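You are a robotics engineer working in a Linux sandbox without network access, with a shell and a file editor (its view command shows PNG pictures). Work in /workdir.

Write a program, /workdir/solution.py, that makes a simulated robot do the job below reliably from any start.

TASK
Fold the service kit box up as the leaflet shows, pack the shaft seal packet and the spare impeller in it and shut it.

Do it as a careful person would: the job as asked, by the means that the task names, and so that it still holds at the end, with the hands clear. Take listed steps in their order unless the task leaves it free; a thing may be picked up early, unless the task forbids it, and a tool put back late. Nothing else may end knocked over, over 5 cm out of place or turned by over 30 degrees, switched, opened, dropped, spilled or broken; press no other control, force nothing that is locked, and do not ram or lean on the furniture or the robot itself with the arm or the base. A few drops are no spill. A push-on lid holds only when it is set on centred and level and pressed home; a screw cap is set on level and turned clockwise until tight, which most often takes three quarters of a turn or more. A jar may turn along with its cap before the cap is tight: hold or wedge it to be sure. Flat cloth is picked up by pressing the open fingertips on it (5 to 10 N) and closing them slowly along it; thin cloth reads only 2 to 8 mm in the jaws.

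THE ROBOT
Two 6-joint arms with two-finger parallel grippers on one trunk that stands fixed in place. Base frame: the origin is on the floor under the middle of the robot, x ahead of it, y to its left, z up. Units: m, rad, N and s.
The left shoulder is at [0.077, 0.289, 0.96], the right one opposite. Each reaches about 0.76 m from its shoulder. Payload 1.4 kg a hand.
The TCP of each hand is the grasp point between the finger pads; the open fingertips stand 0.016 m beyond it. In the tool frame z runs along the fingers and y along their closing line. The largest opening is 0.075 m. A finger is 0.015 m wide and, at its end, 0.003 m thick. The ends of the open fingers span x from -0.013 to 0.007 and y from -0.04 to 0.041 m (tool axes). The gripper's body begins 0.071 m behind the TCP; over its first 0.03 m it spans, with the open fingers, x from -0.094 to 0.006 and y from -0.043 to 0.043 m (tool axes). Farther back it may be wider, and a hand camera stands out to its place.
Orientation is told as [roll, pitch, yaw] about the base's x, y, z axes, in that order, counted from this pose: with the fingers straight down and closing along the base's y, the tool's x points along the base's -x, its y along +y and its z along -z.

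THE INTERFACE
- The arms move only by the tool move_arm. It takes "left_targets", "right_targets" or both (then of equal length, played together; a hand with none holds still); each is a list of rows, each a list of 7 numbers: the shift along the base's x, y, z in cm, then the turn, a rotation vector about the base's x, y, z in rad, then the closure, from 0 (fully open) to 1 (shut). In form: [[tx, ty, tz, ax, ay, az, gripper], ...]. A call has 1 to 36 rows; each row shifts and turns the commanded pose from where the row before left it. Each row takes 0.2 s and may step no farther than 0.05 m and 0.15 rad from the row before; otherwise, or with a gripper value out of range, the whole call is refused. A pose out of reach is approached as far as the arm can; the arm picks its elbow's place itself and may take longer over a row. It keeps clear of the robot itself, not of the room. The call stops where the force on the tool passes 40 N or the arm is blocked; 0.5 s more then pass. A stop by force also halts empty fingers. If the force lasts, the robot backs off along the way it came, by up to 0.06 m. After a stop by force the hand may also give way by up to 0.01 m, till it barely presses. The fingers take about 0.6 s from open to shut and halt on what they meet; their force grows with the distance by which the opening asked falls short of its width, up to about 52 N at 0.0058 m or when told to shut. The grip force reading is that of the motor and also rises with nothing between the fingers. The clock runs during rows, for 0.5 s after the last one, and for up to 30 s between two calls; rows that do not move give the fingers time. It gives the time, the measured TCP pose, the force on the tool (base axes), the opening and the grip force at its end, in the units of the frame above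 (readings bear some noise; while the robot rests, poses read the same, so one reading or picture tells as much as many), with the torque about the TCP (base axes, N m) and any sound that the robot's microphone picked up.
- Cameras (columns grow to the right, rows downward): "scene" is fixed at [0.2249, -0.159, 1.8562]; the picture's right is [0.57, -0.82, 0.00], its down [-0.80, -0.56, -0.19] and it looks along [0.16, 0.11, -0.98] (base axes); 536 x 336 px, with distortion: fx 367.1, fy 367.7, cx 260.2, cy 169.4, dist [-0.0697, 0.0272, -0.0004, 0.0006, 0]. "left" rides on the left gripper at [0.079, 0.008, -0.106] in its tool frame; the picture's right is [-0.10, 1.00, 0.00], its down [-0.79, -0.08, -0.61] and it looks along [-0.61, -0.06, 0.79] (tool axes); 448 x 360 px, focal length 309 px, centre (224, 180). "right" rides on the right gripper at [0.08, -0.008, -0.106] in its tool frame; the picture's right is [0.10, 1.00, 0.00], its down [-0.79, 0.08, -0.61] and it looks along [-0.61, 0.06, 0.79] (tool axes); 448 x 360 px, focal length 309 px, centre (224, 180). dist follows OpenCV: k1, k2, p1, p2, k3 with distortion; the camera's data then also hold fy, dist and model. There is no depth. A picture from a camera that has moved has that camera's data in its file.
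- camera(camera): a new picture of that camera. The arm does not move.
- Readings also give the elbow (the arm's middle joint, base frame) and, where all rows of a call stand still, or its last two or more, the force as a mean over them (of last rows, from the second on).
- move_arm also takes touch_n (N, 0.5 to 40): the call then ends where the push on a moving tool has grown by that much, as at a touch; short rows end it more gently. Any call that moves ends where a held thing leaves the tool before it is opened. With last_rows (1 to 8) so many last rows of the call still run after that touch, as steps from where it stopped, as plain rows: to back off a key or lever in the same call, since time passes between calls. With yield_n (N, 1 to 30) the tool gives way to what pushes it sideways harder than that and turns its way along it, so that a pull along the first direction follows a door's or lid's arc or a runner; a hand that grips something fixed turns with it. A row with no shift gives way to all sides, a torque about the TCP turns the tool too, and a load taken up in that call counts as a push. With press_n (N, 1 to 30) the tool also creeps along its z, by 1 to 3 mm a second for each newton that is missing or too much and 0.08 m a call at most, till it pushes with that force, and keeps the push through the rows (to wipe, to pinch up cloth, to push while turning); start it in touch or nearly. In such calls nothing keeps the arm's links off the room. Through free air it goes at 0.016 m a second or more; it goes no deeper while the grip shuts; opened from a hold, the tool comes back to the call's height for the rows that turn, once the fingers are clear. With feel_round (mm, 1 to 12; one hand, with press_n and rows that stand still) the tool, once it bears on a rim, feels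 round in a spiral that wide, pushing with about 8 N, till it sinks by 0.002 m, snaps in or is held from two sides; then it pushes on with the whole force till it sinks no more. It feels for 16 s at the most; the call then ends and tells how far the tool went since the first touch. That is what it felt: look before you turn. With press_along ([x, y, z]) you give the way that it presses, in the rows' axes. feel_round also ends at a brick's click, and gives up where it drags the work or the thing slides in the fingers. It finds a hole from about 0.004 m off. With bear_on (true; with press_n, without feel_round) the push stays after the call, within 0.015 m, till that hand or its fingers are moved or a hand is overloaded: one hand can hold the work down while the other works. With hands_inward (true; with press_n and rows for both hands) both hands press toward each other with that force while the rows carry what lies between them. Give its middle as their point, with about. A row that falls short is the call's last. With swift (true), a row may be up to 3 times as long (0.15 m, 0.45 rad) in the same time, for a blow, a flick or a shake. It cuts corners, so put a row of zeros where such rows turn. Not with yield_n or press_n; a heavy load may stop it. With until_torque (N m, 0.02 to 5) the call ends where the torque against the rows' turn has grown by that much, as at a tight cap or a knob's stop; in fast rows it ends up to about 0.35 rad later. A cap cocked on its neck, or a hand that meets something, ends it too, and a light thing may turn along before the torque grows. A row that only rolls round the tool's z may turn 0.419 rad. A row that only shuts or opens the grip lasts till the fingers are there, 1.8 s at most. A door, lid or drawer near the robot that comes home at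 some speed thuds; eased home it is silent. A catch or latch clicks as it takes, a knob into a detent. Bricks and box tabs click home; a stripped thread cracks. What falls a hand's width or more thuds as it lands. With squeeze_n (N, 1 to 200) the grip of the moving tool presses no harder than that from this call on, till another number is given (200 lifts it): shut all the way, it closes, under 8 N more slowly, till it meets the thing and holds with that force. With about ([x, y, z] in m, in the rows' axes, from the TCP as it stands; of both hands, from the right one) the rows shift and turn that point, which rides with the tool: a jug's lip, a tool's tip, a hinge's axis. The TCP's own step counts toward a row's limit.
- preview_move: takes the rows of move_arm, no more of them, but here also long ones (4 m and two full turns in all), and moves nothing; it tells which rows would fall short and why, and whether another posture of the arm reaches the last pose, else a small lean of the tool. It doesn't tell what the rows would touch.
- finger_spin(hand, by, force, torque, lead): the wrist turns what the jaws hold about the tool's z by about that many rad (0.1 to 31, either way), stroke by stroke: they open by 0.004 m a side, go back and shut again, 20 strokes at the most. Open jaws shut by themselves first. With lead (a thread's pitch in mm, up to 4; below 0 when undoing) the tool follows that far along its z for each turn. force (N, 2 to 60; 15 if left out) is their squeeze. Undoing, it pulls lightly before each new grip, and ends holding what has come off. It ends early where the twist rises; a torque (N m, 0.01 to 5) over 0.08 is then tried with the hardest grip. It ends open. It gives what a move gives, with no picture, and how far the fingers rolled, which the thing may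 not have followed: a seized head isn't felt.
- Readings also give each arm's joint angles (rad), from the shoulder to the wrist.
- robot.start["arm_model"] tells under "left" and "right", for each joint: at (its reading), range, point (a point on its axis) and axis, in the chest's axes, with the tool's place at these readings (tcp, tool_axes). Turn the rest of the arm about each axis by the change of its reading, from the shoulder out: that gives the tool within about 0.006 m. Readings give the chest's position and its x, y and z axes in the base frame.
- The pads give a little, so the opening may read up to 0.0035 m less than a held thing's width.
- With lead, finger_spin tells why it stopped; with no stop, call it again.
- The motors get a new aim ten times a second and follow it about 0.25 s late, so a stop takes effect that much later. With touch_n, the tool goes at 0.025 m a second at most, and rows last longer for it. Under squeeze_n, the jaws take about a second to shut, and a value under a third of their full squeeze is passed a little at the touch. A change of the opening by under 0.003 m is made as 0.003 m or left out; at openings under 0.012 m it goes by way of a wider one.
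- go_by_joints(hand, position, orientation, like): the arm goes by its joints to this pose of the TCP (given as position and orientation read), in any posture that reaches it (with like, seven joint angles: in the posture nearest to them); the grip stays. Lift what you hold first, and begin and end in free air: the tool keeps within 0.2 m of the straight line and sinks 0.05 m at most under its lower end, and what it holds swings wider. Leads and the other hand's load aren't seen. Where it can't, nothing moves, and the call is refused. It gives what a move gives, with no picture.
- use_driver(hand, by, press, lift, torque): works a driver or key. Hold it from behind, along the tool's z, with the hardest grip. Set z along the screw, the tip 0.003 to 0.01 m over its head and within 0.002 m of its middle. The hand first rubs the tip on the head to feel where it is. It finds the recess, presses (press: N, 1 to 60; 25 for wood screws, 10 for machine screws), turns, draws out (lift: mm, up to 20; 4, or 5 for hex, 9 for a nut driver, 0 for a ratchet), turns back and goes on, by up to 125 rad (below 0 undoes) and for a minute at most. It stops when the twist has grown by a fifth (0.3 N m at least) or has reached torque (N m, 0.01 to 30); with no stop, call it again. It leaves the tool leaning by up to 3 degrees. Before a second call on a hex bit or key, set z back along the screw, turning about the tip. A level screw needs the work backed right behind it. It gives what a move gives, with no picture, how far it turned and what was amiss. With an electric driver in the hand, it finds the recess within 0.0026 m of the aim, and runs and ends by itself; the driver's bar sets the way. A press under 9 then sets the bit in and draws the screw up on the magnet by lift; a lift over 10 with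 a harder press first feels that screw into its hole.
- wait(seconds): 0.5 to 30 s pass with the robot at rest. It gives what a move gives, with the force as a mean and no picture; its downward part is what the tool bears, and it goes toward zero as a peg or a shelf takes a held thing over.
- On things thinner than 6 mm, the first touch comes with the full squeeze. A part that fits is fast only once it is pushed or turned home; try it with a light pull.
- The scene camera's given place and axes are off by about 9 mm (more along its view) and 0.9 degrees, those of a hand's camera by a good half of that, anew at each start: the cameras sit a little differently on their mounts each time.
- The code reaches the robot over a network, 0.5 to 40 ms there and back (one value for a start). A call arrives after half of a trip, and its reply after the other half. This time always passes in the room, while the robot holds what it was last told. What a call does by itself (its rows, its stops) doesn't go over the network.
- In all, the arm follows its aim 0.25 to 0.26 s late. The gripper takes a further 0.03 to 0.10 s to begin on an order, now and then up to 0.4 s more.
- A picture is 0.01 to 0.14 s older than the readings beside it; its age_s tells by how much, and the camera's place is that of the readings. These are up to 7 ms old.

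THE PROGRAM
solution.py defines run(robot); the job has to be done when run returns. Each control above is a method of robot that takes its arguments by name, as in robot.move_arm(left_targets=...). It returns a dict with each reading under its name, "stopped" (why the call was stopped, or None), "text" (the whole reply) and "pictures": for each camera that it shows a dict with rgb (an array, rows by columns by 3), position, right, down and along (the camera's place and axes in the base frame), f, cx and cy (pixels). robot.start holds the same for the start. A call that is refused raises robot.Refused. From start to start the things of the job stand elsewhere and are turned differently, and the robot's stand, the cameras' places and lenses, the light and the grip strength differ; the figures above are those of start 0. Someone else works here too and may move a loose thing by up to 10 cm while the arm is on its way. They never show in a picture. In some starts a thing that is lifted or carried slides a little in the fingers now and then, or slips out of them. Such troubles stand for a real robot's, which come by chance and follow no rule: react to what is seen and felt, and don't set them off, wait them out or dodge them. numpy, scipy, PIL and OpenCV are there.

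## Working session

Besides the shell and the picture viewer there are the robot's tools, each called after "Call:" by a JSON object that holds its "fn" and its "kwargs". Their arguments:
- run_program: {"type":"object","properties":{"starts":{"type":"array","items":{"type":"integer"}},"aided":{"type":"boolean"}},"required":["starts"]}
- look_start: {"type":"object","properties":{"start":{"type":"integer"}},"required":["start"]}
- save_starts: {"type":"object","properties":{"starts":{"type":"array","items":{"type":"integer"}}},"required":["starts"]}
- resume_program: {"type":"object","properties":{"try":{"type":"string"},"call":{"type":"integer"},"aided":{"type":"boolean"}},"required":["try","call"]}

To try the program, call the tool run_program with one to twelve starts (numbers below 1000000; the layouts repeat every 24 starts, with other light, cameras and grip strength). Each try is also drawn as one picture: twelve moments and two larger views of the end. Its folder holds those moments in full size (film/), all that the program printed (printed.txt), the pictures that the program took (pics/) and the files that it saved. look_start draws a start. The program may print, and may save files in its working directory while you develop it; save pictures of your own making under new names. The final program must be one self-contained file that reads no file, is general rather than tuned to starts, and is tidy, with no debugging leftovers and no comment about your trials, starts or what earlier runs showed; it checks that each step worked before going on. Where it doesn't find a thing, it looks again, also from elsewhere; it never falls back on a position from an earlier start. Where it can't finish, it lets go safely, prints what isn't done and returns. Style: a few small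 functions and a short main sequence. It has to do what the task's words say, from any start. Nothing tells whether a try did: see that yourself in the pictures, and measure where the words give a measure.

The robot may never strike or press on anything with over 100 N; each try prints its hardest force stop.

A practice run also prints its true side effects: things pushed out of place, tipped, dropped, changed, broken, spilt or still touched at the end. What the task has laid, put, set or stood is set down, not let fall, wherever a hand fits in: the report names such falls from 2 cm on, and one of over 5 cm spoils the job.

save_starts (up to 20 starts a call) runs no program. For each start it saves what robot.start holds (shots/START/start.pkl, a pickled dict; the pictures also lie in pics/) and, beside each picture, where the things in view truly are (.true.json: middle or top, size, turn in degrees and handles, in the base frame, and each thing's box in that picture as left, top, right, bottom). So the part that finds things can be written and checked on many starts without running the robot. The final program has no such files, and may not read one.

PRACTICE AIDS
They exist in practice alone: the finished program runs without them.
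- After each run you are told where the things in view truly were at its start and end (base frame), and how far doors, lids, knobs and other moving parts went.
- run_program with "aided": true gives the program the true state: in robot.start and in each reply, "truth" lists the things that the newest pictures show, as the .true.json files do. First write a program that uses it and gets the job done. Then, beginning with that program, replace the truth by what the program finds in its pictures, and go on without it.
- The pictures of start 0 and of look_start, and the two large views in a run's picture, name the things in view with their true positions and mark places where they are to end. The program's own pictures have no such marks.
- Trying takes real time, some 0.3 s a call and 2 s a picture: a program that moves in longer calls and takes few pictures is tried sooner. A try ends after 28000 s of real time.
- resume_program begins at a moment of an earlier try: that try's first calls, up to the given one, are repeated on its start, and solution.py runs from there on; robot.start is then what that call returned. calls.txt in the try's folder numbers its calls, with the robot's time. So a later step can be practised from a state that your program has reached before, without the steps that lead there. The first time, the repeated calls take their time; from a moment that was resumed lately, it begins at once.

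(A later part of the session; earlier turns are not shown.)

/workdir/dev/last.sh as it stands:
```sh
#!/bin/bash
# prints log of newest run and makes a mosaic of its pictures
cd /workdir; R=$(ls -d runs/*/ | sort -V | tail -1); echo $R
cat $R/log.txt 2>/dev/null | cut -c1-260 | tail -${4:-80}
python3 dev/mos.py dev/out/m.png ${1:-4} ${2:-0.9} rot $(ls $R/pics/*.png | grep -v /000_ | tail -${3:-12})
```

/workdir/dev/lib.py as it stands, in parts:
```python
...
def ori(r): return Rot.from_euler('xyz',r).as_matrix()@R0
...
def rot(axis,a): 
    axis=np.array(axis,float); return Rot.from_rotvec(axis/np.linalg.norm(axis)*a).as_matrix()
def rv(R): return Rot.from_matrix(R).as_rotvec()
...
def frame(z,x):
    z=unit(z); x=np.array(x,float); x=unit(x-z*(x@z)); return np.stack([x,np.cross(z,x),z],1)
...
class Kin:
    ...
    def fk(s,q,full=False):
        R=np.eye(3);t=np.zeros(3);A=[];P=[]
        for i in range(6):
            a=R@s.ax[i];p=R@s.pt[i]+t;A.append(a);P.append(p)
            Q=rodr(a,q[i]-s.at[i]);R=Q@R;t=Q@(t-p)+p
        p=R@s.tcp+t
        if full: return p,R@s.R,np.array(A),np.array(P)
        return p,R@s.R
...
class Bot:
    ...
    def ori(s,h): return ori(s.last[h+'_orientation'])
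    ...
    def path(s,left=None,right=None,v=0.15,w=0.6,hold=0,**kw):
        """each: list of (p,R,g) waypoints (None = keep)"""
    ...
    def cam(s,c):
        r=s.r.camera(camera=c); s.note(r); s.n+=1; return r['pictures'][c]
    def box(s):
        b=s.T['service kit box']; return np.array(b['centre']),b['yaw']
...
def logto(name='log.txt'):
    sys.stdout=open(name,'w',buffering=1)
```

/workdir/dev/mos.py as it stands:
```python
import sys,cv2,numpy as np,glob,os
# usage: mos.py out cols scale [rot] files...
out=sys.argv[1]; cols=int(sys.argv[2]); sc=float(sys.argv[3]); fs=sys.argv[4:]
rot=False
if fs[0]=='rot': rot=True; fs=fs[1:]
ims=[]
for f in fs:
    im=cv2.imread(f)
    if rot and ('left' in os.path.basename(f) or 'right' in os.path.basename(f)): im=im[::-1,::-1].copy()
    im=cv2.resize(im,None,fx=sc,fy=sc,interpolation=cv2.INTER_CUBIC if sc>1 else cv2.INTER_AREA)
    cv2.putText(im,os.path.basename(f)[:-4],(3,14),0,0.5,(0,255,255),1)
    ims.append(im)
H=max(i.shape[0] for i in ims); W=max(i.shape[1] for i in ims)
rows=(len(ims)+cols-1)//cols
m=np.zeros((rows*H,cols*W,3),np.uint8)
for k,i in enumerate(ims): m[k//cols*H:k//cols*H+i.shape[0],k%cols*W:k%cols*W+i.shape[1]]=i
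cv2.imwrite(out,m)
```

```bash
cd /workdir; cat > dev/ctl.py <<'E'
from lib import *
I6=[0,1,3,4,5,6]
KP=np.array([80,80,80,10,10,10.])
FR=np.array([0.003,0.013,0.009,0.007,0.0085,0.007])
BIAS=np.array([0,0.003,-0.007,0.003,0.001,0.])
TIP=np.array([0,0,0.016])
class Arm:
    def __init__(s,start,h,off=None):
        s.h=h; s.k=Kin(start,h); s.off=np.zeros(6) if off is None else np.array(off)*D
        s.read(start); s.cp=s.pm; s.cR=s.Rm; s.qd=s.q.copy(); s.sg=np.zeros(6); s.trim=np.zeros(6)
        s.p,s.R=s.pose(); s.F=np.zeros(3); s.w=start[h+'_gripper_width']
        if s.w<0.002: s.w=0
    def read(s,r):
        h=s.h; s.pm=np.array(r[h+'_position']); s.Rm=ori(r[h+'_orientation']); s.wm=r[h+'_gripper_width']
        s.q=np.array(r[h+'_joint angles'])[I6]
    def pose(s,q=None):
        p,R=s.k.fk((s.q if q is None else q)+s.off); return p+R@TIP,R
    def ik(s,p,R,q0=None):
        q,e=s.k.ik(p-R@TIP,R,(s.qd if q0 is None else q0)+s.off); return q-s.off,e
    def push(s):
        "force exerted at the tip, from joint deflections"
        qc,_=s.k.ik(s.cp,s.cR,s.q); p,R,A,P=s.k.fk(s.q,True); J=np.cross(A,p+R@TIP-P)
        w=1/(KP*FR); return np.linalg.lstsq(J*w[:,None],KP*(qc-s.q-BIAS-FR*s.sg*0.7)*w,rcond=None)[0]
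    def row(s,p,R,F,w):
        q,e=s.ik(p,R)
        if e>0.002: print('   IK miss',s.h,round(e,4),q)
        s.sg=np.clip(s.sg+(q-s.qd)/0.004,-1,1); s.qd=q
        p1,R1,A,P=s.k.fk(q,True)
        cp,cR=s.k.fk(q+np.cross(A,p1+R1@TIP-P)@F/KP+FR*s.sg+BIAS+s.trim)
        row=[*map(float,(cp-s.cp)*100),*map(float,rv(cR@s.cR.T)),float(np.clip(1-w/0.075,0,1))]
        s.cp,s.cR=cp,cR; s.p,s.R,s.F,s.w=p,R,F,w
        return row
class Ctl(Bot):
    def __init__(s,robot,off={}):
        s.a={}; Bot.__init__(s,robot); s.a={h:Arm(robot.start,h,off.get(h)) for h in('left','right')}
        s.c=np.zeros(3); s.Q=np.eye(3)
    def note(s,r):
        Bot.note(s,r)
        if 'left_position' in r:
            for a in s.a.values(): a.read(r)
    def truebox(s):
        c,yaw=s.box(); c[2]=0.74
        n,f=[(k,v) for k,v in s.T.items() if k in('back wall','front wall')][0] if 0 else (None,None)
        s.c=c; s.Q=rot([0,0,1],yaw*D)
    def go(s,left=None,right=None,v=0.12,w=0.6,hold=0,**kw):
        "waypoints: dict(p=mm in box frame,R=box frame,F=box frame,w=mm)"
        W={h:([x] if isinstance(x,dict) else x) for h,x in(('left',left),('right',right)) if x is not None}
        rows={h:[] for h in W}
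        for i in range(max(len(x) for x in W.values())):
            seg={};k=1
            for h,x in W.items():
                a=s.a[h]; t=x[min(i,len(x)-1)]
                p=s.c+s.Q@np.array(t['p'])/1000 if 'p' in t else a.p; R=s.Q@t['R'] if 'R' in t else a.R
                F=s.Q@np.array(t['F'],float) if 'F' in t else a.F; g=t['w']/1000 if 'w' in t else a.w
                seg[h]=(a.p,p-a.p,a.R,rv(R@a.R.T),a.F,F-a.F,a.w,g-a.w)
                k=max(k,*[int(np.ceil(np.linalg.norm(d)/m-1e-6)) for d,m in((p-a.p,v*0.2),(seg[h][3],w*0.2),(F-a.F,2.5))])
            for h,(p,dp,R,dr,F,dF,g,dg) in seg.items():
                for j in range(1,k+1):
                    u=j/k; rows[h].append(s.a[h].row(p+u*dp,Rot.from_rotvec(u*dr).as_matrix()@R,F+u*dF,g+u*dg))
        for h in W: rows[h]+=[[0,0,0,0,0,0,rows[h][-1][6]]]*hold
        for i in range(0,len(next(iter(rows.values()))),36):
            r=s.r.move_arm(**{h+'_targets':x[i:i+36] for h,x in rows.items()},**kw); s.note(r); s.n+=1
            odd=[l for l in r['text'].split('\n') if not l.startswith(('left_','right_','clock','chest','left joints','right joints'))]
            if odd: print('   !',s.n,odd)
            if r['stopped'] or 'out of reach' in r['text']:
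                print('   stopped:',r['stopped'])
                for h in W: a=s.a[h]; a.cp,a.cR=a.pm,a.Rm; a.p,a.R=a.pose(); a.qd=a.q; a.F=np.zeros(3)
                break
        return r
    def tip(s,h): return s.Q.T@(s.a[h].pose()[0]-s.c)*1000
    def sh(s,tag,hands='lr',ang=None):
        o=[f"[{s.n}] {tag}"]
        for h in s.a:
            if h[0] in hands: a=s.a[h]; o.append(f"{h[0]}:{s.tip(h).round(1)} P{(s.Q.T@a.push()).round(1)} w{a.wm*1000:.0f}")
        c,yaw=s.box(); o.append(f"box{(s.Q.T@(c-s.c)*1000).round(0)} {yaw:.0f} t{s.T['service kit box']['tilt']}")
        o.append(' '.join(f"{''.join(w[0] for w in n.split())}={t['now']:.0f}" for n,t in s.T.items() if abs(t.get('now',0))>0.9))
        print(*o)
    def ang(s,n): return s.T[n]['now']
def hand(az,tilt,roll):
    "fingers point down, leaning by tilt toward azimuth az; the camera is on the side of azimuth roll (degrees)"
    z=[np.sin(tilt*D)*np.cos(az*D),np.sin(tilt*D)*np.sin(az*D),-np.cos(tilt*D)]
    return rot([np.sin(az*D),-np.cos(az*D),0],tilt*D)@frame([0,0,-1],[np.cos(roll*D),np.sin(roll*D),0])
OFF21={'left':[-0.61,0.58,-0.74,-0.37,-1.94,2.37],'right':[0.09,-0.15,-0.54,1.24,0.78,-2.03]}
E
cat > solution.py <<'E'
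import sys; sys.path.insert(0,'/workdir/dev')
from ctl import *
def run(robot):
    logto()
    b=Ctl(robot,OFF21); b.truebox()
    RL=hand(-60,25,120); RR=hand(20,25,-90)
    b.go(left=dict(p=[-20,40,100],R=RL,w=0),right=dict(p=[-160,-20,100],R=RR,w=0)); b.sh('above')
    b.go(left=dict(p=[-20,40,20]),right=dict(p=[-155,-20,20]),v=0.06,hold=1); b.sh('low')
    b.go(left=[dict(p=[-20,40,3]),dict(F=[0,0,-18])],right=[dict(p=[-155,-20,0]),dict(F=[0,0,-3])],v=0.03,hold=1); b.sh('down')
    b.cam('right'); b.truebox()
    b.go(right=[dict(p=[-143,-20,0],F=[2,0,-3]),dict(F=[6,0,-3])],left=[{},dict(F=[-3,0,-18])],v=0.02,hold=1); b.sh('in')
    b.cam('right')
    for th in(0,3,6,9,12,16,20,25,30,40,50,60,75,90):
        e=np.array([-np.cos(th*D),0,np.sin(th*D)]); t=np.array([np.sin(th*D),0,np.cos(th*D)])
        N=6 if th<35 else 3
        b.go(right=dict(p=np.array([-86.5,-20,0])+56.5*e,F=-N*e+t*1.0),v=0.02,hold=1); b.sh(f'th{th}')
        if th in(9,30,60,90): b.cam('right')
        if th>10 and b.ang('left side')<2: break
    b.go(right=dict(F=[0,0,0])); b.go(right=dict(p=b.tip('right')+[-45,0,15]),v=0.04,hold=3); b.sh('rel')
    for i in range(2): b.note(robot.wait(seconds=10)); b.sh('wait')
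    b.cam('right')
E
```

```text
(no output)
```

Call:
{"fn": "run_program", "kwargs": {"starts": [21], "aided": true}}

```text
start 21: the program ran to its end; ended at 41 s after 17 calls; force stops 0; side effects: kit box is still touched; picture: runs/012_start21/film.png
truly, at the start (base frame, m): service kit box middle [0.501, 0.055, 0.741], turned 19.0 degrees; shaft seal packet middle [0.767, -0.179, 0.749], turned -83.0 degrees; service kit box inside top [0.5, 0.056, 0.743], turned 19.0 degrees; spare impeller middle [0.632, -0.221, 0.748], turned -42.0 degrees; service kit box lid flap middle [0.407, 0.334, 0.741], turned to 0.0 degrees (shut 90.0, open 0.0); service kit box left front ear middle [0.426, -0.079, 0.741], turned to -0.0 degrees (shut 90.0, open 0.0); service kit box lid middle [0.436, 0.245, 0.741], turned to 0.0 degrees (shut 90.0, open 0.0); service kit box left side middle [0.393, 0.018, 0.741], turned to -0.0 degrees (shut 90.0, open 0.0); service kit box left lid wing middle [0.339, 0.216, 0.741], turned to 0.0 degrees (shut 90.0, open 0.0); service kit box right lid wing middle [0.532, 0.281, 0.741], turned to 0.0 degrees (shut 90.0, open 0.0); service kit box inner wall middle [0.552, -0.1, 0.741], turned to -0.0 degrees (shut 90.0, open 0.0); service kit box wall top middle [0.543, -0.072, 0.741], turned to -0.0 degrees (shut 90.0, open 0.0); service kit box front wall middle [0.534, -0.043, 0.741], turned to -0.0 degrees (shut 90.0, open 0.0); service kit box left back ear middle [0.361, 0.116, 0.741], turned to 0.0 degrees (shut 90.0, open 0.0); service kit box back wall middle [0.468, 0.152, 0.741], turned to -0.0 degrees (shut 90.0, open 0.0); service kit box right back ear middle [0.575, 0.188, 0.741], turned to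 0.0 degrees (shut 90.0, open 0.0)
truly, at the end (base frame, m): service kit box middle [0.501, 0.055, 0.741], turned 19.0 degrees; shaft seal packet middle [0.767, -0.179, 0.749], turned -83.0 degrees; spare impeller middle [0.632, -0.221, 0.748], turned -42.0 degrees; service kit box back wall middle [0.468, 0.152, 0.741], turned to 0.1 degrees (shut 90.0, open 0.0); service kit box left side middle [0.394, 0.018, 0.742], turned to 1.0 degrees (shut 90.0, open 0.0); service kit box left back ear middle [0.361, 0.115, 0.742], turned to 0.1 degrees (shut 90.0, open 0.0); service kit box left front ear middle [0.427, -0.079, 0.742], turned to -0.0 degrees (shut 90.0, open 0.0); service kit box right back ear middle [0.575, 0.188, 0.742], turned to 0.1 degrees (shut 90.0, open 0.0); service kit box right side middle [0.608, 0.091, 0.742], turned to 0.0 degrees (shut 90.0, open 0.0); service kit box lid middle [0.436, 0.245, 0.742], turned to -0.1 degrees (shut 90.0, open 0.0); service kit box front wall middle [0.534, -0.043, 0.742], turned to -0.0 degrees (shut 90.0, open 0.0); service kit box left lid wing middle [0.338, 0.216, 0.742], turned to 0.0 degrees (shut 90.0, open 0.0); service kit box wall top middle [0.544, -0.072, 0.742], turned to -0.0 degrees (shut 90.0, open 0.0); service kit box right lid wing middle [0.532, 0.281, 0.742], turned to -0.0 degrees (shut 90.0, open 0.0); service kit box right front ear middle [0.641, -0.006, 0.742], turned to -0.0 degrees (shut 90.0, open 0.0); service kit box inner wall middle [0.553, -0.099, 0.742], turned to -0.0 degrees (shut 90.0, open 0.0)
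truly, parts that move: service kit box lid flap turns from 90 (shut) to 0 (open) degrees: 0 at the start, 0 to 0 on the way, 0 at the end; service kit box left front ear turns from 90 (shut) to 0 (open) degrees: -0 at the start, -0 to -0 on the way, -0 at the end; service kit box lid turns from 90 (shut) to 0 (open) degrees: 0 at the start, -0.1 to 0 on the way, -0.1 at the end; service kit box left side turns from 90 (shut) to 0 (open) degrees: -0 at the start, -0 to 1.8 on the way, 1 at the end; service kit box left lid wing turns from 90 (shut) to 0 (open) degrees: 0 at the start, 0 to 0 on the way, 0 at the end; service kit box right lid wing turns from 90 (shut) to 0 (open) degrees: 0 at the start, 0 to 0 on the way, -0 at the end; service kit box inner wall turns from 90 (shut) to 0 (open) degrees: -0 at the start, -0 to -0 on the way, -0 at the end; service kit box wall top turns from 90 (shut) to 0 (open) degrees: -0 at the start, -0 to -0 on the way, -0 at the end
```

```bash
cd /workdir; dev/last.sh 4 0.8
```

```text
runs/012_start21/
[1] above l:[-20.6  40.1  99.4] P[0.  0.1 0.2] w0 r:[-159.4  -19.9   99.5] P[ 0.3  0.2 -0.6] w0 box[0. 0. 1.] 19 t0 
[2] low l:[-21.   40.3  19.2] P[ 0.2 -0.1 -0.6] w0 r:[-154.7  -19.3   18.1] P[-0.  -0.1 -0.2] w0 box[0. 0. 1.] 19 t0 
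[3] down l:[-24.8  43.3  -0.2] P[  0.4  -0.  -18.5] w0 r:[-156.1  -19.2    4.2] P[ 2.6  0.3 -7.4] w0 box[0. 0. 1.] 19 t0 
[5] in l:[-28.2  44.2  -1.3] P[ -2.4   0.1 -18.3] w0 r:[-140.3  -18.5    5.3] P[ 8.5  0.3 -8. ] w0 box[0. 0. 1.] 19 t0 
[7] th0 l:[-28.2  44.2  -1.3] P[ -2.4   0.1 -18.3] w0 r:[-139.   -18.4    6.7] P[ 8.4  0.4 -4.1] w0 box[0. 0. 1.] 19 t0 
[8] th3 l:[-28.2  44.2  -1.3] P[ -2.4   0.1 -18.3] w0 r:[-138.7  -18.     7.4] P[ 7.4  0.1 -2.6] w0 box[0. 0. 1.] 19 t0 
[9] th6 l:[-28.2  44.2  -1.3] P[ -2.4   0.1 -18.3] w0 r:[-138.9  -18.7    7.2] P[ 6.2 -0.  -0.9] w0 box[0. 0. 1.] 19 t0 
[10] th9 l:[-28.2  44.2  -1.3] P[ -2.4   0.1 -18.3] w0 r:[-138.8  -18.6    8.1] P[ 5.9 -0.1 -0.8] w0 box[0. 0. 1.] 19 t0 ls=1
[12] th12 l:[-28.2  44.2  -1.3] P[ -2.4   0.1 -18.3] w0 r:[-138.5  -18.5    9.9] P[ 5.6 -0.3 -0.8] w0 box[0. 0. 1.] 19 t0 ls=2
[14] rel l:[-28.5  44.   -1.3] P[ -2.4   0.1 -18.3] w0 r:[-185.7  -19.4   23.1] P[-0.5  0.1  1.1] w0 box[0. 0. 1.] 19 t0 ls=1
[14] wait l:[-28.6  43.9  -1.3] P[ -2.4   0.1 -18.3] w0 r:[-185.7  -19.4   23.3] P[-0.5  0.1  1.1] w0 box[0. 0. 1.] 19 t0 ls=1
[14] wait l:[-28.6  43.9  -1.3] P[ -2.4   0.1 -18.3] w0 r:[-186.8  -19.2   22.8] P[-0.1 -0.   0.4] w0 box[0. 0. 1.] 19 t0 ls=1
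```

View /workdir/dev/out/m.png

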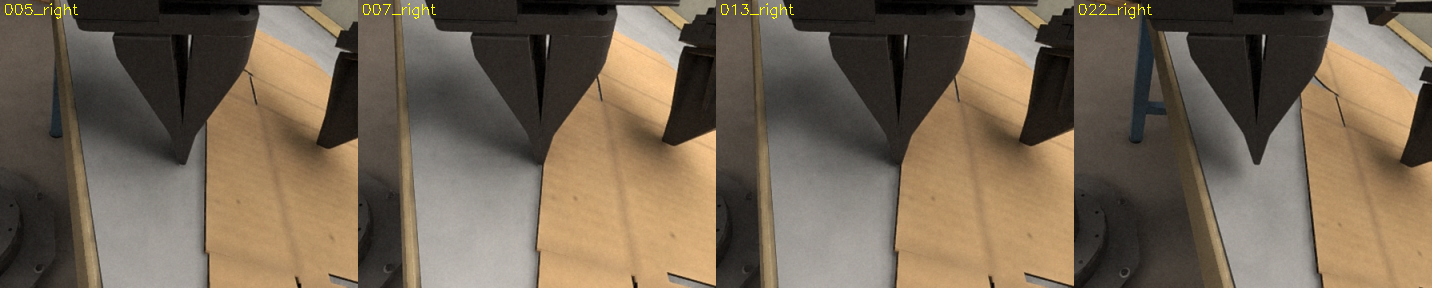

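```bash
cd /workdir; ls; ls dev; cat dev/lib.py; cat dev/ctl.py; cat solution.py; cat dev/last.sh
```

```text
dev
pics
runs
shots
solution.py
start0
__pycache__
ba21.pkl
cal21.pkl
ctl.py
fit21.pkl
last.sh
lib.py
mos.py
mosaic.py
out
press21.pkl
rect.py
t1.py
t2.py
t3.py
tab.py
vis0.py
import numpy as np, os, time, sys, pickle, cv2
from scipy.spatial.transform import Rotation as Rot, Slerp
np.set_printoptions(precision=4,suppress=True,linewidth=200)
R0=np.diag([-1.,1,-1])
D=np.pi/180
def ori(r): return Rot.from_euler('xyz',r).as_matrix()@R0
def rpy(R): return Rot.from_matrix(R@R0).as_euler('xyz')
def rot(axis,a): 
    axis=np.array(axis,float); return Rot.from_rotvec(axis/np.linalg.norm(axis)*a).as_matrix()
def rv(R): return Rot.from_matrix(R).as_rotvec()
def unit(v): v=np.array(v,float); return v/np.linalg.norm(v)
def frame(z,x):
    z=unit(z); x=np.array(x,float); x=unit(x-z*(x@z)); return np.stack([x,np.cross(z,x),z],1)
def rodr(a,t):
    K=np.array([[0,-a[2],a[1]],[a[2],0,-a[0]],[-a[1],a[0],0]]); return np.eye(3)+np.sin(t)*K+(1-np.cos(t))*K@K
class Kin:
    def __init__(s,start,h):
        m=start['arm_model'][h]; I=[0,1,3,4,5,6]
        c=np.array(start['chest position'])
        s.at=np.array(m['at'])[I]; s.rng=np.array(m['range'])[I]; s.pt=np.array(m['point'])[I]+c
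        s.ax=np.array(m['axis'])[I]; s.ax/=np.linalg.norm(s.ax,axis=1)[:,None]
        s.tcp=np.array(m['tcp'])+c; s.R=np.array(m['tool_axes']).T
    def fk(s,q,full=False):
        R=np.eye(3);t=np.zeros(3);A=[];P=[]
        for i in range(6):
            a=R@s.ax[i];p=R@s.pt[i]+t;A.append(a);P.append(p)
            Q=rodr(a,q[i]-s.at[i]);R=Q@R;t=Q@(t-p)+p
        p=R@s.tcp+t
        if full: return p,R@s.R,np.array(A),np.array(P)
        return p,R@s.R
    def ik(s,p,R,q0=None,it=60):
        q=np.array(s.at if q0 is None else q0,float)
        for _ in range(it):
            p1,R1,A,P=s.fk(q,True)
            e=np.r_[p-p1,0.2*rv(R@R1.T)]
            if np.linalg.norm(e)<2e-4: break
            J=np.vstack([np.cross(A,p1-P).T,0.2*A.T])
            dq=J.T@np.linalg.solve(J@J.T+1e-4*np.eye(6),e)
            q=np.clip(q+dq*min(1,0.4/np.abs(dq).max()),s.rng[:,0],s.rng[:,1])
        return q,np.linalg.norm(e)
class Bot:
    def __init__(s,robot,cmd=None):
        s.r=robot; s.last=robot.start
        s.p={h:np.array(s.last[h+'_position']) for h in('left','right')}
        s.R={h:ori(s.last[h+'_orientation']) for h in('left','right')}
        s.g={h:float(np.clip(1-s.last[h+'_gripper_width']/0.075,0,1)) for h in('left','right')}
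        for h in s.g:
            if s.g[h]>0.97: s.g[h]=1.
        s.T={}; s.note(s.last); s.n=0
    def note(s,r):
        if 'left_position' in r: s.last=r
        for t in r.get('truth',[]) if isinstance(r.get('truth',[]),list) else r['truth']['things']: s.T[t['name'].replace('service kit box ','')]=t
    def pos(s,h): return np.array(s.last[h+'_position'])
    def ori(s,h): return ori(s.last[h+'_orientation'])
    def force(s,h): return np.array(s.last.get(h+'_mean force',s.last[h+'_contact_force']))
    def sync(s,h): s.p[h]=s.pos(h); s.R[h]=s.ori(h)
    def path(s,left=None,right=None,v=0.15,w=0.6,hold=0,**kw):
        """each: list of (p,R,g) waypoints (None = keep)"""
        W={h:x for h,x in(('left',left),('right',right)) if x is not None}
        for h in W:
            if isinstance(W[h],tuple): W[h]=[W[h]]
        n=max(len(x) for x in W.values()); rows={h:[] for h in W}
        for i in range(n):
            seg={};k=1
            for h,x in W.items():
                p,R,g=(tuple(x[min(i,len(x)-1)])+(None,None))[:3]
                p=s.p[h] if p is None else np.array(p,float); R=s.R[h] if R is None else R; g=s.g[h] if g is None else g
                seg[h]=(p-s.p[h],rv(R@s.R[h].T),s.g[h],g)
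                k=max(k,int(np.ceil(np.linalg.norm(seg[h][0])/(v*0.2)-1e-6)),int(np.ceil(np.linalg.norm(seg[h][1])/(w*0.2)-1e-6)))
                s.p[h],s.R[h],s.g[h]=p,R,g
            for h,(dp,dr,g0,g1) in seg.items():
                rows[h]+=[[*map(float,dp*100/k),*map(float,dr/k),float(np.clip(g0+(g1-g0)*(j+1)/k,0,1))] for j in range(k)]
        for h in W: rows[h]+=[[0,0,0,0,0,0,float(s.g[h])]]*hold
        N=len(next(iter(rows.values())))
        for i in range(0,N,36):
            r=s.r.move_arm(**{h+'_targets':x[i:i+36] for h,x in rows.items()},**kw); s.note(r); s.n+=1
            odd=[l for l in r['text'].split('\n') if not l.startswith(('left_','right_','clock','chest','left joints','right joints'))]
            if odd: print('   !',s.n,odd)
            if r['stopped'] or 'out of reach' in r['text']:
                print('   stopped:',r['stopped'])
                for h in W: s.sync(h)
                break
        return r
    def cam(s,c):
        r=s.r.camera(camera=c); s.note(r); s.n+=1; return r['pictures'][c]
    def box(s):
        b=s.T['service kit box']; return np.array(b['centre']),b['yaw']
    def angles(s): return ' '.join(f"{''.join(w[0] for w in n.split())}={t['now']:.0f}" for n,t in s.T.items() if 'now' in t)
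    def show(s,tag='',hands=('left','right')):
        print(f"[{s.n}] {tag} t={s.last['clock']}",*[f"{h[0]}: p{s.pos(h)} e{(1000*(s.pos(h)-s.p[h])).round(1)} er{(rv(s.ori(h)@s.R[h].T)/D).round(1)} F{s.force(h).round(1)} w{s.last[h+'_gripper_width']}" for h in hands])
def logto(name='log.txt'):
    sys.stdout=open(name,'w',buffering=1)
from lib import *
I6=[0,1,3,4,5,6]
KP=np.array([80,80,80,10,10,10.])
FR=np.array([0.003,0.013,0.009,0.007,0.0085,0.007])
BIAS=np.array([0,0.003,-0.007,0.003,0.001,0.])
TIP=np.array([0,0,0.016])
class Arm:
    def __init__(s,start,h,off=None):
        s.h=h; s.k=Kin(start,h); s.off=np.zeros(6) if off is None else np.array(off)*D
        s.read(start); s.cp=s.pm; s.cR=s.Rm; s.qd=s.q.copy(); s.sg=np.zeros(6); s.trim=np.zeros(6)
        s.p,s.R=s.pose(); s.F=np.zeros(3); s.w=start[h+'_gripper_width']
        if s.w<0.002: s.w=0
    def read(s,r):
        h=s.h; s.pm=np.array(r[h+'_position']); s.Rm=ori(r[h+'_orientation']); s.wm=r[h+'_gripper_width']
        s.q=np.array(r[h+'_joint angles'])[I6]
    def pose(s,q=None):
        p,R=s.k.fk((s.q if q is None else q)+s.off); return p+R@TIP,R
    def ik(s,p,R,q0=None):
        q,e=s.k.ik(p-R@TIP,R,(s.qd if q0 is None else q0)+s.off); return q-s.off,e
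    def push(s):
        "force exerted at the tip, from joint deflections"
        qc,_=s.k.ik(s.cp,s.cR,s.q); p,R,A,P=s.k.fk(s.q,True); J=np.cross(A,p+R@TIP-P)
        w=1/(KP*FR); return np.linalg.lstsq(J*w[:,None],KP*(qc-s.q-BIAS-FR*s.sg*0.7)*w,rcond=None)[0]
    def row(s,p,R,F,w):
        q,e=s.ik(p,R)
        if e>0.002: print('   IK miss',s.h,round(e,4),q)
        s.sg=np.clip(s.sg+(q-s.qd)/0.004,-1,1); s.qd=q
        p1,R1,A,P=s.k.fk(q,True)
        cp,cR=s.k.fk(q+np.cross(A,p1+R1@TIP-P)@F/KP+FR*s.sg+BIAS+s.trim)
        row=[*map(float,(cp-s.cp)*100),*map(float,rv(cR@s.cR.T)),float(np.clip(1-w/0.075,0,1))]
        s.cp,s.cR=cp,cR; s.p,s.R,s.F,s.w=p,R,F,w
        return row
class Ctl(Bot):
    def __init__(s,robot,off={}):
        s.a={}; Bot.__init__(s,robot); s.a={h:Arm(robot.start,h,off.get(h)) for h in('left','right')}
        s.c=np.zeros(3); s.Q=np.eye(3)
    def note(s,r):
        Bot.note(s,r)
        if 'left_position' in r:
            for a in s.a.values(): a.read(r)
    def truebox(s):
        c,yaw=s.box(); c[2]=0.74
        n,f=[(k,v) for k,v in s.T.items() if k in('back wall','front wall')][0] if 0 else (None,None)
        s.c=c; s.Q=rot([0,0,1],yaw*D)
    def go(s,left=None,right=None,v=0.12,w=0.6,hold=0,**kw):
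        "waypoints: dict(p=mm in box frame,R=box frame,F=box frame,w=mm)"
        W={h:([x] if isinstance(x,dict) else x) for h,x in(('left',left),('right',right)) if x is not None}
        rows={h:[] for h in W}
        for i in range(max(len(x) for x in W.values())):
            seg={};k=1
            for h,x in W.items():
                a=s.a[h]; t=x[min(i,len(x)-1)]
                p=s.c+s.Q@np.array(t['p'])/1000 if 'p' in t else a.p; R=s.Q@t['R'] if 'R' in t else a.R
                F=s.Q@np.array(t['F'],float) if 'F' in t else a.F; g=t['w']/1000 if 'w' in t else a.w
                seg[h]=(a.p,p-a.p,a.R,rv(R@a.R.T),a.F,F-a.F,a.w,g-a.w)
                k=max(k,*[int(np.ceil(np.linalg.norm(d)/m-1e-6)) for d,m in((p-a.p,v*0.2),(seg[h][3],w*0.2),(F-a.F,2.5))])
            for h,(p,dp,R,dr,F,dF,g,dg) in seg.items():
                for j in range(1,k+1):
                    u=j/k; rows[h].append(s.a[h].row(p+u*dp,Rot.from_rotvec(u*dr).as_matrix()@R,F+u*dF,g+u*dg))
        for h in W: rows[h]+=[[0,0,0,0,0,0,rows[h][-1][6]]]*hold
        for i in range(0,len(next(iter(rows.values()))),36):
            r=s.r.move_arm(**{h+'_targets':x[i:i+36] for h,x in rows.items()},**kw); s.note(r); s.n+=1
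            odd=[l for l in r['text'].split('\n') if not l.startswith(('left_','right_','clock','chest','left joints','right joints'))]
            if odd: print('   !',s.n,odd)
            if r['stopped'] or 'out of reach' in r['text']:
                print('   stopped:',r['stopped'])
                for h in W: a=s.a[h]; a.cp,a.cR=a.pm,a.Rm; a.p,a.R=a.pose(); a.qd=a.q; a.F=np.zeros(3)
                break
        return r
    def tip(s,h): return s.Q.T@(s.a[h].pose()[0]-s.c)*1000
    def sh(s,tag,hands='lr',ang=None):
        o=[f"[{s.n}] {tag}"]
        for h in s.a:
            if h[0] in hands: a=s.a[h]; o.append(f"{h[0]}:{s.tip(h).round(1)} P{(s.Q.T@a.push()).round(1)} w{a.wm*1000:.0f}")
        c,yaw=s.box(); o.append(f"box{(s.Q.T@(c-s.c)*1000).round(0)} {yaw:.0f} t{s.T['service kit box']['tilt']}")
        o.append(' '.join(f"{''.join(w[0] for w in n.split())}={t['now']:.0f}" for n,t in s.T.items() if abs(t.get('now',0))>0.9))
        print(*o)
    def ang(s,n): return s.T[n]['now']
def hand(az,tilt,roll):
    "fingers point down, leaning by tilt toward azimuth az; the camera is on the side of azimuth roll (degrees)"
    z=[np.sin(tilt*D)*np.cos(az*D),np.sin(tilt*D)*np.sin(az*D),-np.cos(tilt*D)]
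    return rot([np.sin(az*D),-np.cos(az*D),0],tilt*D)@frame([0,0,-1],[np.cos(roll*D),np.sin(roll*D),0])
OFF21={'left':[-0.61,0.58,-0.74,-0.37,-1.94,2.37],'right':[0.09,-0.15,-0.54,1.24,0.78,-2.03]}
import sys; sys.path.insert(0,'/workdir/dev')
from ctl import *
def run(robot):
    logto()
    b=Ctl(robot,OFF21); b.truebox()
    RL=hand(-60,25,120); RR=hand(20,25,-90)
    b.go(left=dict(p=[-20,40,100],R=RL,w=0),right=dict(p=[-160,-20,100],R=RR,w=0)); b.sh('above')
    b.go(left=dict(p=[-20,40,20]),right=dict(p=[-155,-20,20]),v=0.06,hold=1); b.sh('low')
    b.go(left=[dict(p=[-20,40,3]),dict(F=[0,0,-18])],right=[dict(p=[-155,-20,0]),dict(F=[0,0,-3])],v=0.03,hold=1); b.sh('down')
    b.cam('right'); b.truebox()
    b.go(right=[dict(p=[-143,-20,0],F=[2,0,-3]),dict(F=[6,0,-3])],left=[{},dict(F=[-3,0,-18])],v=0.02,hold=1); b.sh('in')
    b.cam('right')
    for th in(0,3,6,9,12,16,20,25,30,40,50,60,75,90):
        e=np.array([-np.cos(th*D),0,np.sin(th*D)]); t=np.array([np.sin(th*D),0,np.cos(th*D)])
        N=6 if th<35 else 3
        b.go(right=dict(p=np.array([-86.5,-20,0])+56.5*e,F=-N*e+t*1.0),v=0.02,hold=1); b.sh(f'th{th}')
        if th in(9,30,60,90): b.cam('right')
        if th>10 and b.ang('left side')<2: break
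    b.go(right=dict(F=[0,0,0])); b.go(right=dict(p=b.tip('right')+[-45,0,15]),v=0.04,hold=3); b.sh('rel')
    for i in range(2): b.note(robot.wait(seconds=10)); b.sh('wait')
    b.cam('right')
#!/bin/bash
# prints log of newest run and makes a mosaic of its pictures
cd /workdir; R=$(ls -d runs/*/ | sort -V | tail -1); echo $R
cat $R/log.txt 2>/dev/null | cut -c1-260 | tail -${4:-80}
python3 dev/mos.py dev/out/m.png ${1:-4} ${2:-0.9} rot $(ls $R/pics/*.png | grep -v /000_ | tail -${3:-12})
```

```bash
cd /workdir; ls runs; ls runs/$(ls runs | sort -V | tail -1); ls dev/out; ls shots/21 shots/21/pics; cat shots/21/pics/*scene.true.json | head -c 5000
```

```text
002_start1
004_start1
006_start9
007_start9
008_start9
009_start9
010_start21
011_start21
012_start21
calls.txt
film
film.png
log.txt
pics
printed.txt
solution.py
a.png
m.png
shots/21:
pics
start.pkl

shots/21/pics:
000_left.json
000_left.png
000_left.true.json
000_right.json
000_right.png
000_right.true.json
000_scene.json
000_scene.png
000_scene.true.json
{"time_s": 0.0, "things": [{"name": "service kit box", "centre": [0.501, 0.055, 0.741], "size": [0.173, 0.153, 0.003], "yaw": 19.0, "tilt": 0, "foot_top_z": [0.74, 0.743], "box": [235, 155, 292, 216]}, {"name": "shaft seal packet", "centre": [0.767, -0.179, 0.749], "size": [0.07, 0.05, 0.018], "yaw": -83.0, "tilt": 0, "foot_top_z": [0.74, 0.758], "box": [354, 113, 380, 135]}, {"name": "service kit box inside", "top": [0.5, 0.056, 0.743], "size": [0.146, 0.116], "yaw": 19.0}, {"name": "spare impeller", "centre": [0.632, -0.221, 0.748], "size": [0.054, 0.054, 0.016], "yaw": -42.0, "tilt": 0, "foot_top_z": [0.74, 0.756], "box": [360, 161, 379, 180]}, {"name": "service kit box lid flap", "centre": [0.407, 0.334, 0.741], "handles": [[0.402, 0.348, 0.741]], "moves":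 "turns", "axis": [0.95, 0.32, 0.0], "pivot": [0.414, 0.313, 0.741], "now": 0.0, "shut_open": [90.0, 0.0], "box": [147, 159, 167, 212]}, {"name": "service kit box left front ear", "centre": [0.426, -0.079, 0.741], "handles": [[0.443, -0.097, 0.741]], "moves": "turns", "axis": [-0.95, -0.32, 0.0], "pivot": [0.416, -0.051, 0.741], "now": -0.0, "shut_open": [90.0, 0.0], "box": [290, 216, 313, 234]}, {"name": "service kit box lid", "centre": [0.436, 0.245, 0.741], "moves": "turns", "axis": [0.95, 0.32, 0.0], "pivot": [0.459, 0.177, 0.741], "now": 0.0, "shut_open": [90.0, 0.0], "box": [163, 157, 217, 215]}, {"name": "service kit box left side", "centre": [0.393, 0.018, 0.741], "moves": "turns", "axis": [-0.32, 0.95, 0.0], "pivot": [0.419, 0.027, 0.741], "now": -0.0, "shut_open": [90.0, 0.0], "box": [235, 215, 291, 234]}, {"name": "service kit box left lid wing", "centre": [0.339, 0.216, 0.741], "handles": [[0.319, 0.222, 0.741]], "moves": "turns", "axis": [-0.32, 0.95, 0.0], "pivot": [0.359, 0.219, 0.741], "now": 0.0, "shut_open": [90.0, 0.0], "box": [166, 214, 213, 231]}, {"name": "service kit box right lid wing", "centre": [0.532, 0.281, 0.741], "handles": [[0.544, 0.298, 0.741]], "moves": "turns", "axis": [0.32, -0.95, 0.0], "pivot": [0.514, 0.272, 0.741], "now": 0.0, "shut_open": [90.0, 0.0], "box": [169, 142, 215, 157]}, {"name": "service kit box inner wall", "centre": [0.552, -0.1, 0.741], "handles": [[0.558, -0.117, 0.741]], "moves": "turns", "axis": [-0.95, -0.32, 0.0], "pivot": [0.544, -0.075, 0.741], "now": -0.0, "shut_open": [90.0, 0.0], "box": [311, 156, 333, 214]}, {"name": "service kit box wall top", "centre": [0.543, -0.072, 0.741], "moves": "turns", "axis": [-0.95, -0.32, 0.0], "pivot": [0.542, -0.068, 0.741], "now": -0.0, "shut_open": [90.0, 0.0], "box": [308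, 156, 313, 214]}, {"name": "service kit box front wall", "centre": [0.534, -0.043, 0.741], "moves": "turns", "axis": [-0.95, -0.32, 0.0], "pivot": [0.525, -0.018, 0.741], "now": -0.0, "shut_open": [90.0, 0.0], "box": [289, 154, 312, 216]}, {"name": "service kit box left back ear", "centre": [0.361, 0.116, 0.741], "handles": [[0.364, 0.141, 0.741]], "moves": "turns", "axis": [0.95, 0.32, 0.0], "pivot": [0.369, 0.088, 0.741], "now": 0.0, "shut_open": [90.0, 0.0], "box": [214, 216, 236, 234]}, {"name": "service kit box back wall", "centre": [0.468, 0.152, 0.741], "moves": "turns", "axis": [0.95, 0.32, 0.0], "pivot": [0.476, 0.127, 0.741], "now": -0.0, "shut_open": [90.0, 0.0], "box": [215, 155, 235, 216]}, {"name": "service kit box right back ear", "centre": [0.575, 0.188, 0.741], "handles": [[0.564, 0.208, 0.741]], "moves": "turns", "axis": [0.95, 0.32, 0.0], "pivot": [0.585, 0.16, 0.741], "now": 0.0, "shut_open": [90.0, 0.0], "box": [216, 139, 237, 155]}]}
```

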